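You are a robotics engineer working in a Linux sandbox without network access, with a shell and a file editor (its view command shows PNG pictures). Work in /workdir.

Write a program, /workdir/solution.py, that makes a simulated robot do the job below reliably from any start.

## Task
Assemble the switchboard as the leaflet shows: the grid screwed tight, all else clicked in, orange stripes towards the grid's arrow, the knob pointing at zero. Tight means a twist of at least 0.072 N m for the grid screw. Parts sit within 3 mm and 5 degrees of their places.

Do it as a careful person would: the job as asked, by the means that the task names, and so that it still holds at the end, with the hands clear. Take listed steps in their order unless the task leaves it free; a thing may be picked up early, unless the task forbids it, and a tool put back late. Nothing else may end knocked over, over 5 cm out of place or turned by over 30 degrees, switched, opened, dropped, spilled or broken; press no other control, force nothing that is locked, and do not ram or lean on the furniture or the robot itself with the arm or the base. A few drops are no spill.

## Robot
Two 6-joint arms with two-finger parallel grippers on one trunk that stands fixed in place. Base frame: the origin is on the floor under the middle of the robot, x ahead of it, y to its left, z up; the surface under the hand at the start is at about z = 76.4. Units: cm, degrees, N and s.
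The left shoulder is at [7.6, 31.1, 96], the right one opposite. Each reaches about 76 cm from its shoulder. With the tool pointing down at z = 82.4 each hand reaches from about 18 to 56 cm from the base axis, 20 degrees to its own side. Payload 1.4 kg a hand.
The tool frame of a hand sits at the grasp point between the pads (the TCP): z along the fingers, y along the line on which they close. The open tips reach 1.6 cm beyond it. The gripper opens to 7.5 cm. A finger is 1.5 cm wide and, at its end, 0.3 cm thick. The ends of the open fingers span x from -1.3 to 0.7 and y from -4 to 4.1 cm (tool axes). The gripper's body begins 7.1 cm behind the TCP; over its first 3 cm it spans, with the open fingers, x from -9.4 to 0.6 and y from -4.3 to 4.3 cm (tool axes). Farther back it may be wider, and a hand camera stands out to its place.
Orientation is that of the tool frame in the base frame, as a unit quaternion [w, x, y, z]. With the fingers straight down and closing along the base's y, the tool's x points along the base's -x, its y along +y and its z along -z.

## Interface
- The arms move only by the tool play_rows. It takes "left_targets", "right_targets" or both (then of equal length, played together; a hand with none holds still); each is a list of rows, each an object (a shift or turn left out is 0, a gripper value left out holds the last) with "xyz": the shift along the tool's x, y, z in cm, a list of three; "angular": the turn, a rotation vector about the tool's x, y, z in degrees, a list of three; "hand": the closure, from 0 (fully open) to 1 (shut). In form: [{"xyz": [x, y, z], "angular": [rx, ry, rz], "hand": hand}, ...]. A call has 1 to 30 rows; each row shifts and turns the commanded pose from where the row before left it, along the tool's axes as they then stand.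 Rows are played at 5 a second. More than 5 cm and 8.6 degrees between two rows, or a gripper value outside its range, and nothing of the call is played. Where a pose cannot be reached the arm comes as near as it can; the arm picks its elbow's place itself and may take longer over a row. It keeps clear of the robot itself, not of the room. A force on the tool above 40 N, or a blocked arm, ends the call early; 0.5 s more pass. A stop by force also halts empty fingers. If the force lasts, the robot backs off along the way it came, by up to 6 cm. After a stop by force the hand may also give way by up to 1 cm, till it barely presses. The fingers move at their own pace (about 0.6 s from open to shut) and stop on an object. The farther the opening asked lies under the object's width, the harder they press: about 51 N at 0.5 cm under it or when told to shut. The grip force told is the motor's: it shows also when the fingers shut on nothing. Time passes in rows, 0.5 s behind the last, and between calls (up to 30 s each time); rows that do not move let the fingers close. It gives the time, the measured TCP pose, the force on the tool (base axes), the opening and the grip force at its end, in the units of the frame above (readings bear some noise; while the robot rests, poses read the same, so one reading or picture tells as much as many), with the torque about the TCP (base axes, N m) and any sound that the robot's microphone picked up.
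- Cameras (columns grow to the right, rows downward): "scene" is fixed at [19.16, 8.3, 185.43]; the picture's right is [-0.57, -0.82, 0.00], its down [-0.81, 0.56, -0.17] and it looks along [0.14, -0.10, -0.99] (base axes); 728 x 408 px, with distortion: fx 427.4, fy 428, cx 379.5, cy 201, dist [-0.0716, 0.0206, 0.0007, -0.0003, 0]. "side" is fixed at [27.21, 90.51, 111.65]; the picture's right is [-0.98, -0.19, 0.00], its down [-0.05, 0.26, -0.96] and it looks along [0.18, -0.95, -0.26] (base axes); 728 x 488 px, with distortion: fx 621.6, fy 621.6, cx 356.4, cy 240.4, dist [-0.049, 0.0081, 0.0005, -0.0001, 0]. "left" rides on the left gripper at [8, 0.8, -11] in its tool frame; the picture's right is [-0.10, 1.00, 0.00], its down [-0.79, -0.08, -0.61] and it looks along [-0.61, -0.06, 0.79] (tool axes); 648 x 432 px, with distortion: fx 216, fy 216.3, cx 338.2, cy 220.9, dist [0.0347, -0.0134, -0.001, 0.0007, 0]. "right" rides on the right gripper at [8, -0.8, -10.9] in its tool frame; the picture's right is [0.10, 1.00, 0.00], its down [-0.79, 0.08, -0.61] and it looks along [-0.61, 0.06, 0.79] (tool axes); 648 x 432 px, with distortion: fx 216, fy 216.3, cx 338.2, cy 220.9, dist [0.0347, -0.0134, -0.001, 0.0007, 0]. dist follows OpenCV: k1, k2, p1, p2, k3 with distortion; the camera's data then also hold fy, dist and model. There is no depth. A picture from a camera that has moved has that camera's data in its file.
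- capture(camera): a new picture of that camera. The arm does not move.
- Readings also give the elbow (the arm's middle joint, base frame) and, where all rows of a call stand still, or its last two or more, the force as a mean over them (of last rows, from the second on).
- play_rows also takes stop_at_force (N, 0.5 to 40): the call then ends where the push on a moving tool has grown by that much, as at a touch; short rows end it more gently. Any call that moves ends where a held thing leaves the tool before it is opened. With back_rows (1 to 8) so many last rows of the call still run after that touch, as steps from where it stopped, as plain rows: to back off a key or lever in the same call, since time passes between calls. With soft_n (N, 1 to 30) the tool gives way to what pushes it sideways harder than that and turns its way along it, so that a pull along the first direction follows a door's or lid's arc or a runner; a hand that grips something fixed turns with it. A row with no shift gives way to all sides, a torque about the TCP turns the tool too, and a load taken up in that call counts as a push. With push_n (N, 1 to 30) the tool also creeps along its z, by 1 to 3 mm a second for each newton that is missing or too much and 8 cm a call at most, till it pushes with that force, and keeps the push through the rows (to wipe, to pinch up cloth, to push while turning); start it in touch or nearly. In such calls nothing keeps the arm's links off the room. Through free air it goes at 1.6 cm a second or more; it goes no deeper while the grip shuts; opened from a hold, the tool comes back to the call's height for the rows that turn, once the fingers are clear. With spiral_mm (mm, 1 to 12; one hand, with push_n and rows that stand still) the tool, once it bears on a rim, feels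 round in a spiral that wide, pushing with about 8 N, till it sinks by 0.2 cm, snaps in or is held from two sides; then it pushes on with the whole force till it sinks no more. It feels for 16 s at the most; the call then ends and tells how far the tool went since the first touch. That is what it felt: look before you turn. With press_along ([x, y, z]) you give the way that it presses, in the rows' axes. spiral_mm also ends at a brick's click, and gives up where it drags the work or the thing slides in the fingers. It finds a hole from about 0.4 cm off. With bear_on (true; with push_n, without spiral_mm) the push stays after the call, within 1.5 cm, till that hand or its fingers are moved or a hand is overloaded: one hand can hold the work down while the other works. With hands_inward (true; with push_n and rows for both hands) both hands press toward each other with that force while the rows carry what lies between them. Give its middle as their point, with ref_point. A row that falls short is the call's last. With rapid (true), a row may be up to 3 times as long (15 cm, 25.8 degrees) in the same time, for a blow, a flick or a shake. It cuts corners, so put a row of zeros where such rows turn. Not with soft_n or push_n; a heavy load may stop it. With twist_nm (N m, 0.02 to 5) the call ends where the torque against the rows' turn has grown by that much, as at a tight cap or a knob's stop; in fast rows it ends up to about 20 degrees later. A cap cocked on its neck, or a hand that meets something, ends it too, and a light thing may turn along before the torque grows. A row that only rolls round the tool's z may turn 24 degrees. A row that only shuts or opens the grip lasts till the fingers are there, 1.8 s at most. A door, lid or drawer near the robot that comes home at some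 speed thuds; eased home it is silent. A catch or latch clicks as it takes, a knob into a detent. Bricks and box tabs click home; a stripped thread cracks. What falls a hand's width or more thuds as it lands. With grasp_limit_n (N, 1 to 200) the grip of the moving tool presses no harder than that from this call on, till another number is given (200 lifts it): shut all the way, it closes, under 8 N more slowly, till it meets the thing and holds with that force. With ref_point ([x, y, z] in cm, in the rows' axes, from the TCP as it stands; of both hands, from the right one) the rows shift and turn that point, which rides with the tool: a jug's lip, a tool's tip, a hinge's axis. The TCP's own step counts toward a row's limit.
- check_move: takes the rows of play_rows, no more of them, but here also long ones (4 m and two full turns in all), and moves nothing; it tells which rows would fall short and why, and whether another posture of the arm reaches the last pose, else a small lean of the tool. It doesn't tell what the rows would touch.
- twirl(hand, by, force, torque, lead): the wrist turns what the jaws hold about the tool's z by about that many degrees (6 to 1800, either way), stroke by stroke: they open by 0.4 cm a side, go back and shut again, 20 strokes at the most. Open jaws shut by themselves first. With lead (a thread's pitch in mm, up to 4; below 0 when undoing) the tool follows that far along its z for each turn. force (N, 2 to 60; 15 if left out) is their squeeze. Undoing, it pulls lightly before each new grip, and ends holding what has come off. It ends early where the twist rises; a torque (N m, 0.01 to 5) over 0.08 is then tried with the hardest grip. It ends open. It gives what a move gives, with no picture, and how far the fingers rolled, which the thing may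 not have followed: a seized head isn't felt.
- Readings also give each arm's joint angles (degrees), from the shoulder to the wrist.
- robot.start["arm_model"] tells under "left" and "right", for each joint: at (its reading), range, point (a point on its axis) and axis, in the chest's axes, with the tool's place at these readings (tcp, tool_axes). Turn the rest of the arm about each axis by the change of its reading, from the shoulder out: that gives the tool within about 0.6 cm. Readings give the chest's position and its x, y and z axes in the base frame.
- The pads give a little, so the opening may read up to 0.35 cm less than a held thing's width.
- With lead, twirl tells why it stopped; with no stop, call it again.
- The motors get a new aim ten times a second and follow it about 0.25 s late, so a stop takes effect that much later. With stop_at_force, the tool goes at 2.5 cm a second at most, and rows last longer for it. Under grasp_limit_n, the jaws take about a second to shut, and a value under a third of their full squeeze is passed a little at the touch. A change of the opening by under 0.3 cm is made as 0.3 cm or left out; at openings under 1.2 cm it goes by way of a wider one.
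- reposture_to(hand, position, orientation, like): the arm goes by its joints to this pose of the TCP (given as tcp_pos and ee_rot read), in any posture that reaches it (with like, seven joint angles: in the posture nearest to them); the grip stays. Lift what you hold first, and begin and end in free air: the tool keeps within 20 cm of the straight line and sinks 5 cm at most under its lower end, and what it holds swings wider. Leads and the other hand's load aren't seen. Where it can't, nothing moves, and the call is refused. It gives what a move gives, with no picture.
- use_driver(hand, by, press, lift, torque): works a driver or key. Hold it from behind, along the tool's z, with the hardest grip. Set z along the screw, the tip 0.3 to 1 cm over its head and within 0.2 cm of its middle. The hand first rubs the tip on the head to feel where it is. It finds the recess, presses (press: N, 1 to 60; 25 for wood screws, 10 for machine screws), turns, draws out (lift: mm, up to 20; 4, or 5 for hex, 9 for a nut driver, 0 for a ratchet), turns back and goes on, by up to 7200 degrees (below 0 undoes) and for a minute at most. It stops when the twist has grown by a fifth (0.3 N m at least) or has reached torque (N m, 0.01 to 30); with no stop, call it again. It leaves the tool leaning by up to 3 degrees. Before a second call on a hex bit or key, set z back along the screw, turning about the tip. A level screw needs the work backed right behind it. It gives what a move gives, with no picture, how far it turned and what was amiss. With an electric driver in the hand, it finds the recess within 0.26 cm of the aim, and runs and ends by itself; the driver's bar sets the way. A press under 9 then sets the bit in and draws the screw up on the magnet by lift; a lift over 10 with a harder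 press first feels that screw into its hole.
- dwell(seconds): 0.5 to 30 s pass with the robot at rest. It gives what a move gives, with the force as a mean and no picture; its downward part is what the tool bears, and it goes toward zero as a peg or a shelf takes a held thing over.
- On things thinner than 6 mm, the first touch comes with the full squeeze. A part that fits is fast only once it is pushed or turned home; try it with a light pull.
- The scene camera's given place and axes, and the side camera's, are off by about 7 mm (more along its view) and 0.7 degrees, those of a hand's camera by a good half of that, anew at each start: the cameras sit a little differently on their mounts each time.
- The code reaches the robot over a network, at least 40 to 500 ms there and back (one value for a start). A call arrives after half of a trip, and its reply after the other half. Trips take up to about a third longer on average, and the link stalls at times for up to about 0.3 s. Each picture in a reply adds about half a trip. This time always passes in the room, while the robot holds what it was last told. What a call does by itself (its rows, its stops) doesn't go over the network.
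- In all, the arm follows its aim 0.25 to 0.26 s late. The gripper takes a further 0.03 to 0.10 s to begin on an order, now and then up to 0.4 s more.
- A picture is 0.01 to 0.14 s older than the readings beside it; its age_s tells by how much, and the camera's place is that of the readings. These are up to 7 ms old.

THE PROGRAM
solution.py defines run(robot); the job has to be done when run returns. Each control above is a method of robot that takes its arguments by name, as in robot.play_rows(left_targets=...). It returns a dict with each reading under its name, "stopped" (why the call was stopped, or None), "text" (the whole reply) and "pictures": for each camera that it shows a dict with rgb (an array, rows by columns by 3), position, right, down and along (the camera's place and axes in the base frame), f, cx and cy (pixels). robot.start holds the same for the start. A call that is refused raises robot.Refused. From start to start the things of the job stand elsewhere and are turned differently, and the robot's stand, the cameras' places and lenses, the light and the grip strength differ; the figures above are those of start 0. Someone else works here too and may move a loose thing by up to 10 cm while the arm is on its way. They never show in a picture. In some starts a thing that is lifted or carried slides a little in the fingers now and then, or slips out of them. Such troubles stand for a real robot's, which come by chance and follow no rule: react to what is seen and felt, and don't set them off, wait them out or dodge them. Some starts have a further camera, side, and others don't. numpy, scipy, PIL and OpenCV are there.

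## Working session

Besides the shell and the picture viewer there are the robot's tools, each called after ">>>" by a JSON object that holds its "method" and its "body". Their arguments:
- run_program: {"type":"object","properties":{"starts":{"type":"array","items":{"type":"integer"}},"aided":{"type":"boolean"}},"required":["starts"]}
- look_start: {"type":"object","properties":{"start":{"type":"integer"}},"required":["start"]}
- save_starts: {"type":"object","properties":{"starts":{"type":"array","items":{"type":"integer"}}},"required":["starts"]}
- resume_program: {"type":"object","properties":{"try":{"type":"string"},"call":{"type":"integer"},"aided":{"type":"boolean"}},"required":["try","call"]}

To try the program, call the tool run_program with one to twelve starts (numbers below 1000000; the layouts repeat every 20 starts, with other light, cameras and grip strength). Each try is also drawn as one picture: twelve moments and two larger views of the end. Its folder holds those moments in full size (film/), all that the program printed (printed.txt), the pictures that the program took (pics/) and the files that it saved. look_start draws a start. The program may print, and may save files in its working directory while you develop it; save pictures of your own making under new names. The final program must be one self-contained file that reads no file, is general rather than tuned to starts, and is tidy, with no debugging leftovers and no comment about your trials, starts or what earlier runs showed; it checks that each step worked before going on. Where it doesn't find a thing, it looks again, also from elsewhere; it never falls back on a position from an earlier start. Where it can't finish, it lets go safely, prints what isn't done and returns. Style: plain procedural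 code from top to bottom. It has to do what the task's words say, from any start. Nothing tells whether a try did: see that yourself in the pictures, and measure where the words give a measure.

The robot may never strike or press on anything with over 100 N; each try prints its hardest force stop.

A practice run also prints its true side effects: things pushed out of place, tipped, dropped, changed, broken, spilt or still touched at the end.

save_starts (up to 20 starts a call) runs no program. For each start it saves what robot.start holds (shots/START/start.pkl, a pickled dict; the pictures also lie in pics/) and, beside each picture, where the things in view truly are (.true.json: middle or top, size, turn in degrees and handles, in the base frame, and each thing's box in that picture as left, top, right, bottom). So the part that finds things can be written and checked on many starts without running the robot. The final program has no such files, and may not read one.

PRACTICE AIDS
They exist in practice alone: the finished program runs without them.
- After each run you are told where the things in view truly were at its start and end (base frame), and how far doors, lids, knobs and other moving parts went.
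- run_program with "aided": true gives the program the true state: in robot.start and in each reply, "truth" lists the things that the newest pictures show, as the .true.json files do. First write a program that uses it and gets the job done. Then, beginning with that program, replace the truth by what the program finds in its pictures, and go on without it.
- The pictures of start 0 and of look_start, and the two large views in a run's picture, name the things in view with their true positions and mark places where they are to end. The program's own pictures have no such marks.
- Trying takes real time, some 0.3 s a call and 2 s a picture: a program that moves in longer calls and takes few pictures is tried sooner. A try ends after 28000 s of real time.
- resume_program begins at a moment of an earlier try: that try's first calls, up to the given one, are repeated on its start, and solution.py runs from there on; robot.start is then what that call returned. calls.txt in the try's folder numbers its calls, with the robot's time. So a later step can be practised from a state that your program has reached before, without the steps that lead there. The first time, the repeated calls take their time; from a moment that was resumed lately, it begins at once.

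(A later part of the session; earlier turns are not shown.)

View /workdir/v/t.png

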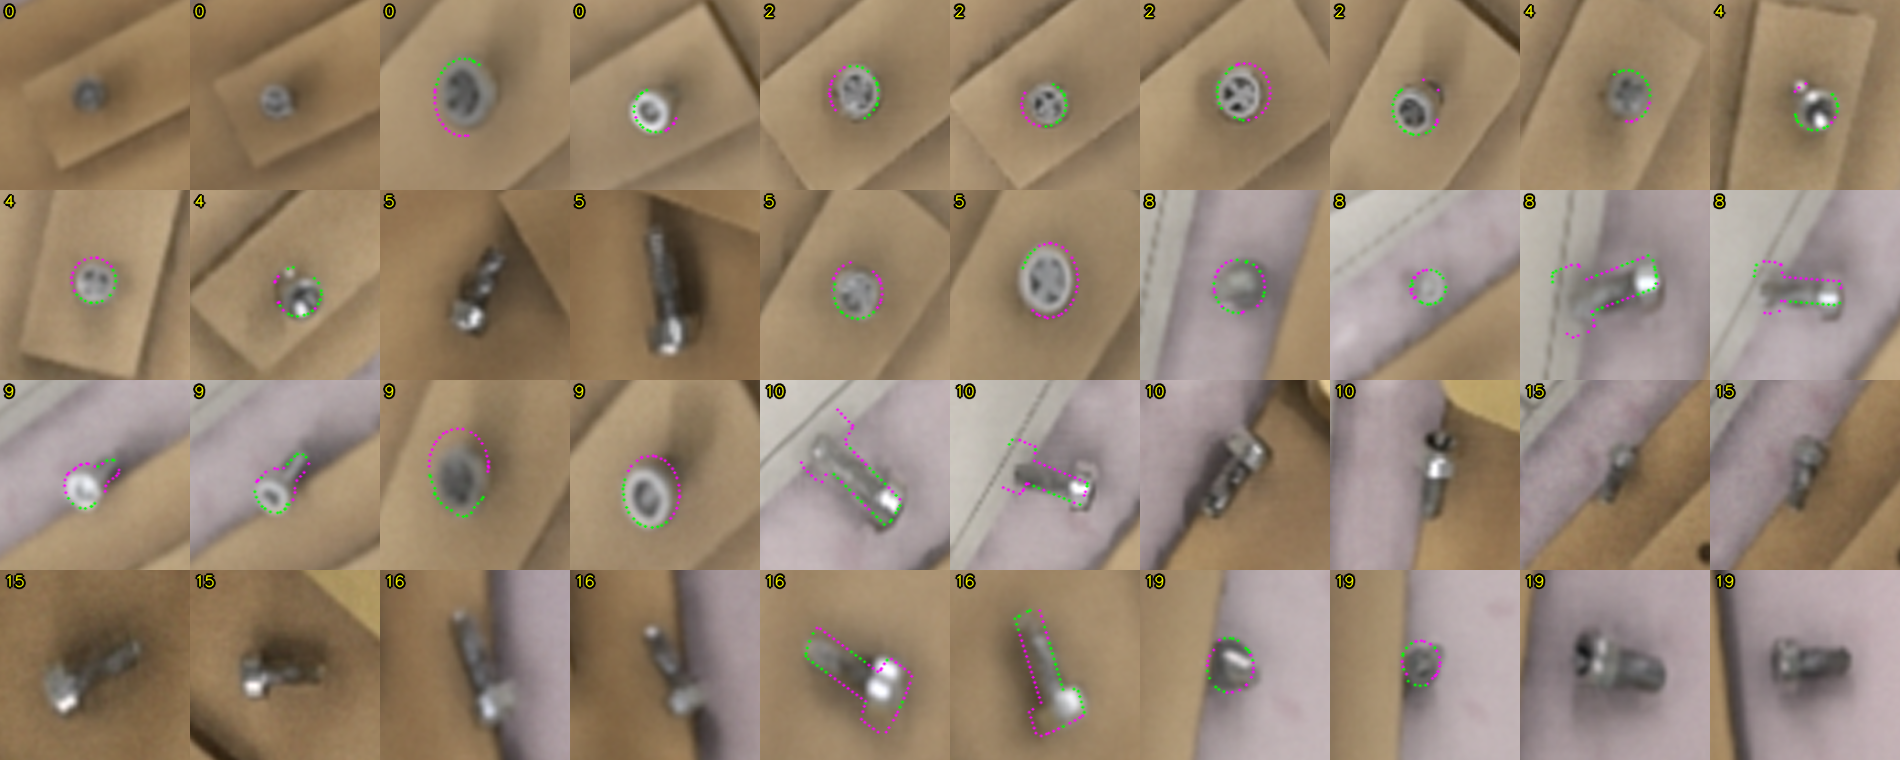

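```bash
cd /workdir && wc -l src/*.py dev/*.py && cat src/a_base.py src/b_models.py
```

```text
   177 src/a_base.py
   104 src/b_models.py
   128 src/c_edges.py
   110 src/d_arms.py
   272 src/e_track.py
   105 src/f_moves.py
   129 src/g_ways.py
   331 src/h_find.py
   141 src/i_look.py
    34 dev/armfit.py
    43 dev/armfit2.py
    52 dev/ba.py
    24 dev/col.py
    14 dev/crops.py
    24 dev/ds.py
    44 dev/env.py
    18 dev/fake.py
    20 dev/fing.py
    75 dev/fing2.py
    71 dev/kin0.py
    24 dev/leaf.py
    16 dev/ov.py
    20 dev/rect.py
    17 dev/rect2.py
     5 dev/scr.py
    21 dev/sheet.py
    23 dev/t1.py
    11 dev/t10.py
     8 dev/t11.py
    10 dev/t12.py
    15 dev/t13.py
    22 dev/t14.py
    21 dev/t15.py
     9 dev/t16.py
     8 dev/t17.py
    13 dev/t18.py
    27 dev/t2.py
    12 dev/t3.py
     9 dev/t4.py
    20 dev/t5.py
    33 dev/t6.py
    22 dev/t7.py
     9 dev/t8.py
    11 dev/t9.py
    62 dev/xp.py
  2364 total
import itertools
from types import SimpleNamespace as Record

import cv2
import numpy as np
from scipy.optimize import linear_sum_assignment
from scipy.spatial import ConvexHull
from scipy.spatial.transform import Rotation

cv2.setNumThreads(1)
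inv = np.linalg.inv
norm = np.linalg.norm
UP = np.array([0.0, 0.0, 1.0])


# ---------------------------------------------------------------- poses (cm and degrees)

def turn(vector):
    """Rotation matrix of a rotation vector."""
    return cv2.Rodrigues(np.radians(np.asarray(vector, float)))[0]


def turn_vector(matrix):
    return np.degrees(Rotation.from_matrix(matrix[:3, :3]).as_rotvec())


def pose(place=(0, 0, 0), axes=np.eye(3)):
    result = np.eye(4)
    result[:3, :3], result[:3, 3] = axes, place
    return result


def flat(x, y, z, yaw=0.0):
    return pose((x, y, z), turn((0, 0, yaw)))


def yaw_of(frame):
    return np.degrees(np.arctan2(frame[1, 0], frame[0, 0]))


def carry(frame, points):
    return np.asarray(points) @ frame[:3, :3].T + frame[:3, 3]


def shifted(frame, shift):
    return pose(frame[:3, 3] + shift, frame[:3, :3])


def nudged(frame, twist, pivot=None):
    """The frame shifted by twist[:3] and turned by twist[3:] about the pivot, both in outer axes."""
    pivot = frame[:3, 3] if pivot is None else pivot
    spin = turn(twist[3:])
    return pose(pivot + twist[:3] + spin @ (frame[:3, 3] - pivot), spin @ frame[:3, :3])


def twist_between(a, b, point=(0, 0, 0)):
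    """Shift of a point that rides on the frame, and the turn, that lead from a to b."""
    return np.r_[carry(b, point) - carry(a, point), turn_vector(b[:3, :3] @ a[:3, :3].T)]


def unit(vector):
    return vector / (norm(vector, axis=-1, keepdims=True) + 1e-12)


def angle_between(a, b):
    return np.degrees(np.arccos(np.clip(unit(np.asarray(a, float)) @ unit(np.asarray(b, float)), -1, 1)))


def turn_onto(a, b):
    """The shortest turn that brings one direction onto another."""
    return turn(unit(np.cross(a, b)) * angle_between(a, b))


def wrap(angle, period=360.0):
    return (angle + period / 2) % period - period / 2


# ---------------------------------------------------------------- solids made of convex pieces

# Colour from above in white light; how far its hue may stray; how much brighter and darker it may look (log units).
PAINTS = dict(cloth=(167, 152, 155, 0.016, 0.2, 0.6), wood=(132, 108, 78, 0.04, 0.3, 0.6),
              white=(190, 190, 188, 0.018, 0.55, 0.3), grey=(146, 149, 152, 0.018, 0.17, 0.25),
              black=(60, 61, 63, 0.025, 0.25, 0.45), slate=(84, 85, 88, 0.025, 0.2, 0.4),
              orange=(195, 105, 65, 0.18, 0.3, 0.4),
              red=(155, 55, 52, 0.35, 0.4, 0.5), gold=(178, 155, 104, 0.025, 0.2, 0.25),
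              brass=(120, 88, 25, 0.2, 0.4, 0.5), yellow=(175, 140, 50, 0.15, 0.3, 0.4),
              steel=(105, 104, 103, 0.03, 0.45, 0.5), hole=(50, 50, 50, 0.035, 0.4, 0.8),
              paper=(150, 150, 143, 0.03, 0.3, 0.6), leaf=(150, 142, 118, 0.05, 0.2, 0.4),
              other=(100, 100, 100, 9, 9, 9))
PAINT = {name: index for index, name in enumerate(PAINTS)}
COLOURS, LEEWAYS = np.log(np.array(list(PAINTS.values()))[:, :3] + 6), np.array(list(PAINTS.values()))[:, 3:]


def piece(points, paint):
    """The convex hull of the points: its corners, face planes, edges and the faces beside each edge."""
    points = np.asarray(points, float)
    hull = ConvexHull(points)
    planes, face = np.unique(hull.equations.round(5) + 0.0, axis=0, return_inverse=True)
    edges, beside = [], []
    for a, neighbours in enumerate(hull.neighbors):
        for k, b in enumerate(neighbours):
            if a < b and face[a] != face[b]:
                start, end = points[np.delete(hull.simplices[a], k)]
                stops = np.linspace(start, end, 2 + int(norm(end - start) / 3))
                edges += list(zip(stops[:-1], stops[1:]))
                beside += [planes[[face[a], face[b]], :3]] * (len(stops) - 1)
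    return Record(corners=points[hull.vertices], planes=planes, edges=np.array(edges), beside=np.array(beside),
                  paint=PAINT[paint])


def prism(outline, z0, z1, paint):
    return piece([(x, y, z) for x, y in outline for z in (z0, z1)], paint)


def block(x0, x1, y0, y1, z0, z1, paint):
    return prism(list(itertools.product((x0, x1), (y0, y1))), z0, z1, paint)


def slab(half_x, half_y, z0, z1, paint):
    return block(-half_x, half_x, -half_y, half_y, z0, z1, paint)


def circle(x, y, radius, count=16):
    angles = np.arange(count) * 2 * np.pi / count
    radius = radius * (1 + (np.pi / count) ** 2 / 3)
    return np.c_[x + radius * np.cos(angles), y + radius * np.sin(angles)]


def disc(x, y, radius, z0, z1, paint, count=16):
    return prism(circle(x, y, radius, count), z0, z1, paint)


def rounded_bar(x0, x1, half_y, sign, inner_y, radius, z0, z1, paint):
    """The short side of a frame, with its two outer corners rounded."""
    arc = np.radians([0, 30, 60, 90])
    outline = [(x0, inner_y), (x1, inner_y)]
    for end, way in ((x0, -1), (x1, 1)):
        outline += [(end + way * radius * (np.cos(a) - 1), half_y + radius * (np.sin(a) - 1)) for a in arc]
    return prism([(x, sign * y) for x, y in outline], z0, z1, paint)


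def solid(*pieces):
    corners = np.vstack([p.corners for p in pieces])
    low, high = corners.min(0), corners.max(0)
    counts = [len(p.planes) for p in pieces]
    return Record(pieces=pieces, corners=corners, low=low, high=high, middle=(low + high) / 2,
                  radius=norm(high - low) / 2, planes=np.vstack([p.planes for p in pieces]).astype(np.float32),
                  first=np.cumsum([0] + counts[:-1]), owner=np.repeat(np.arange(len(pieces)), counts),
                  paints=np.array([p.paint for p in pieces]), edges=np.vstack([p.edges for p in pieces]),
                  beside=np.vstack([p.beside for p in pieces]))


def cast(bodies, eye, rays):
    """What each ray from the eye meets first: depth, index of the body, paint and surface normal."""
    depth, which = np.full(len(rays), np.inf), np.full(len(rays), -1)
    paint, normal = np.full(len(rays), PAINT["other"]), np.tile(UP, (len(rays), 1))
    for index, body in enumerate(bodies):
        shape, axes = body.shape, body.pose[:3, :3]
        origin, local = (eye - body.pose[:3, 3]) @ axes, rays @ axes + 1e-9
        a, b = (shape.low - origin) / local, (shape.high - origin) / local
        near, far = np.minimum(a, b).max(1), np.maximum(a, b).min(1)
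        some = np.flatnonzero((near <= far) & (far > 0) & (near < depth))
        if not len(some):
            continue
        slope = shape.planes[:, :3] @ local[some].T.astype(np.float32) + np.float32(1e-12)
        reach = -(shape.planes[:, :3] @ origin + shape.planes[:, 3]).astype(np.float32)[:, None] / slope
        entries = np.where(slope < 0, reach, -np.inf)
        enter = np.maximum.reduceat(entries, shape.first)
        leave = np.minimum.reduceat(np.where(slope < 0, np.inf, reach), shape.first)
        enter[(enter > leave) | (enter <= 0)] = np.inf
        met, nearest = enter.argmin(0), enter.min(0)
        hit = nearest < depth[some]
        plane = np.where(shape.owner[:, None] == met[hit], entries[:, hit], -np.inf).argmax(0)
        some = some[hit]
        depth[some], which[some], paint[some] = nearest[hit], index, shape.paints[met[hit]]
        normal[some] = shape.planes[plane, :3] @ axes.T
    return depth, which, paint, normal


# ---------------------------------------------------------------- the kit
# Each part's frame has its origin in the middle of its underside, x towards the arrow and z up.

TABLE_Z, BOARD_Z = 76.4, 77.3
D = dict(bx=7.75, by=9.35, bz=3.6, bw=0.35, bf=0.3, bl=0.6, blz=3.1, py=7.8, pr=0.65, pz=3.1, pz0=1.6, ph=0.26,
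         gx=7.3, gy=8.9, gt=0.52, hx=0.65, hy=5.0, hz=1.28, r0=1.86, r1=5.94, sy=6.4, dv=0.1, pitch=2.6, gh=0.335, gpy=7.8, a0=6.38, a1=7.15, ay=0.75,
         mbx=2.0, mby=0.12, mbz=1.4, mz=2.7, mx=2.3, my=1.24, mwy=2.55,
         plx=8.15, ply=9.75, pt=1.75, pr0=1.58, pr1=6.25, pwy=6.55, phx=0.7, phy=5.95, pth=0.4, pz2=2.62,
         rx=2.0, ry=1.05, rz1=3.27, rz0=2.73, ox0=1.2, ox1=1.8, oy=0.75, ot=0.05,
         ix=1.2, iy=0.8, iz=3.1, fx=1.6, fy=0.7, fz=3.2, s0=1.05, s0r=0.37, s1x=-0.88, s1y=0.98, s1r=0.26,
         shr=0.3, shz=3.6, sx0=1.68, sx1=2.15, sy0=0.7, sy1=2.22, kr=1.35, kz=1.4, k0=0.2, k1=1.16, kw=0.11,
         cr=0.45, cz=1.2, cs=0.21, ct=1.6, st0=12.3, st1=14.75, sty0=-11.0, sty1=-3.0, stz=0.55, bdx=17, bdy=38)


def box_shape():
    w, X, Y, Z = D['bw'], D['bx'], D['by'], D['bz']
    pieces = [slab(7.5, 9.1, 0, D['bf'], "white")]
    for s in (-1, 1):
        pieces += [rounded_bar(-X, X, Y, s, Y - w, w, 0, Z, "white"),
                   block(s * (X - w), s * X, w - Y, Y - w, 0, Z, "white"),
                   block(s * (X - w - D['bl']), s * (X - w), w - Y, Y - w, 0, D['blz'], "white"),
                   disc(0, s * D['py'], D['pr'], D['pz0'], D['pz'], "brass"), disc(0, s * D['py'], D['ph'], D['pz'], D['pz'] + 0.01, "hole")]
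    return solid(*pieces)


def grid_shape():
    t, r0, r1, sy, py, h, X, Y = D['gt'], D['r0'], D['r1'], D['sy'], D['gpy'], D['gh'], D['gx'], D['gy']
    pieces = [slab(r0, sy, 0, t, "black"), slab(D['hx'], D['hy'], t, D['hz'], "black"),
              prism([(D['a0'], D['ay']), (D['a0'], -D['ay']), (D['a1'], 0)], t, t + 0.02, "white")]
    for s in (-1, 1):
        pieces += [rounded_bar(-X, X, Y, s, py + h, 0.4, 0, t, "black"),
                   block(s * r1, s * X, -sy, sy, 0, t, "black"),
                   block(-X, X, s * sy, s * (py - h), 0, t, "black"),
                   block(h, X, s * (py - h), s * (py + h), 0, t, "black"),
                   block(-X, -h, s * (py - h), s * (py + h), 0, t, "black")]
    for row, y in ((1, -1.5), (1, -0.5), (1, 0.5), (1, 1.5), (-1, -0.5), (-1, 0.5)):
        pieces.append(block(row * r0, row * r1, y * D['pitch'] - D['dv'], y * D['pitch'] + D['dv'], 0, t, "black"))
    return solid(*pieces)


def plate_shape():
    t, r0, r1, wy, X, Y = D['pt'], D['pr0'], D['pr1'], D['pwy'], D['plx'], D['ply']
    u = t - D['pth']
    pieces = [slab(r0, wy, u, t, "gold"), slab(D['phx'], D['phy'], t, D['pz2'], "gold")]
    for s in (-1, 1):
        pieces += [rounded_bar(-X, X, Y, s, 9.0, 0.7, 0, t, "gold"),
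                   block(s * 7.8, s * X, -9, 9, 0, t, "gold"),
                   block(s * r1, s * 7.8, -wy, wy, u, t, "gold"), block(-7.8, 7.8, s * wy, s * 9, u, t, "gold")]
    return solid(*pieces)


def module_shape(half_y, paint, *details):
    return solid(slab(D['mbx'], half_y - D['mby'], 0, D['mbz'], "slate"), slab(D['mx'], half_y, D['mbz'], D['mz'], paint), *details)


def make_shapes():
    z = D['mz']
    top = lambda x: D['rz0'] + (D['rz1'] - D['rz0']) * (x + D['rx']) / (2 * D['rx'])
    return dict(
        table=solid(block(-60, 150, -150, 150, -5, 0, "cloth")),
        board=solid(slab(D['bdx'], D['bdy'], -0.9, 0, "wood"), block(D['st0'], D['st1'], D['sty0'], D['sty1'], 0, D['stz'], "wood"),
                    *[block(2, 14, y - 0.4, y + 0.4, 0, 0.8, "wood") for y in (16.5, 32.5)]),
        box=box_shape(), grid=grid_shape(), plate=plate_shape(),
        rocker=module_shape(D['my'], "white", piece([(x, y, h) for y in (-D['ry'], D['ry']) for x in (-D['rx'], D['rx']) for h in (z - 0.2, top(x))], "white"),
                            piece([(x, y, top(x) + d) for y in (-D['oy'], D['oy']) for x in (D['ox0'], D['ox1']) for d in (0, D['ot'])], "orange")),
        indicator=module_shape(D['my'], "white", slab(D['ix'], D['iy'], z, D['iz'], "red")),
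        fuse=module_shape(D['my'], "black", slab(D['fx'], D['fy'], z, D['fz'], "black")),
        socket=module_shape(D['mwy'], "white", disc(D['s0'], 0, D['s0r'], z, z + 0.01, "hole"), *[disc(D['s1x'], s * D['s1y'], D['s1r'], z, z + 0.01, "hole") for s in (-1, 1)]),
        regulator=module_shape(D['mwy'], "grey", disc(0, 0, D['shr'], z, D['shz'], "grey"), *[block(D['sx0'], D['sx1'], s * D['sy0'], s * D['sy1'], z, z + 0.03, "orange") for s in (-1, 1)]),
        knob=solid(disc(0, 0, D['kr'], 0, D['kz'], "black", 24), block(D['k0'], D['k1'], -D['kw'], D['kw'], D['kz'], D['kz'] + 0.02, "white")),
        driver=solid(*[piece([(x, y, 1.55 + z) for y, radius in ends for x, z in circle(0, 0, radius, 10)], paint)
                       for paint, *ends in (("yellow", (10.1, 1.2), (8.4, 1.6)), ("black", (8.4, 1.6), (4.8, 1.6), (2.3, 1.2)),
                                            ("yellow", (2.3, 1.2), (0.1, 1.1)), ("steel", (0.1, 0.26), (-9.8, 0.26)))]),
        screw=solid(disc(0, 0, D['cr'], D['cz'], D['ct'], "steel"), disc(0, 0, D['cs'], 0, D['cz'], "steel")),
    )


SHAPES = make_shapes()

# From the board: the leaflet that leans behind it, the floor before the table, and the clutter to either side.
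SURROUNDINGS = solid(piece([(x, y, z) for x, z in ((19.45, -0.9), (32, 26), (45, -0.9)) for y in (-21.2, 21.2)], "paper"),
                     piece([(x, y, z) for x, z in ((21.5, -0.9), (34, 26), (45, -0.9)) for y in (-25, 25)], "other"),
                     block(-200, -27.8, -200, 200, -2, -0.89, "other"), block(32, 200, -200, 200, -2, -0.89, "other"),
                     *[block(-28, 45, s * y, s * 200, -0.9, z, "other") for s in (-1, 1) for y, z in ((47, 5), (60, 17))])


# ---------------------------------------------------------------- the hand, in the tool's frame

FINGER_OUTLINE = np.array([(-3.6, 0, -2.78), (-2.88, 0, -1.6), (-1.74, 0, 0.17), (-1.05, 0, 0.94), (-0.44, 0, 1.61),
                           (0.58, 0.01, 1.62), (0.79, 0.19, 1.36), (0.81, 0.66, -1.4), (0.85, 1.87, -4.35)])


def finger_shape(side):
    tip = [(0.75, 0, 1.62), (0.75, 0.18, 1.5), (-0.44, 0, 1.62), (-0.44, 0.18, 1.5), (-1.74, 0, 0.17)]
    waist = [(0.82, 0, -1.4), (0.82, 0.66, -1.4), (-2.75, 0, -1.4), (-2.75, 0.66, -1.4)]
    heel = [(0.9, 0, -6.3), (0.9, 2.75, -6.3), (-5.8, 0, -6.3), (-5.8, 2.75, -6.3)]
    return solid(*[piece(np.multiply(points, (1, side, 1)), "black") for points in (tip + waist, waist + heel)])


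FINGERS = [finger_shape(1), finger_shape(-1)]
PALM = solid(block(-9.6, 1.0, -5.0, 5.0, -9.5, -6.0, "black"), disc(-4.4, 0, 3.1, -20, -9.5, "black"))
LINK = solid(disc(0, 0, 6.0, -5, 30, "other", 8))
```

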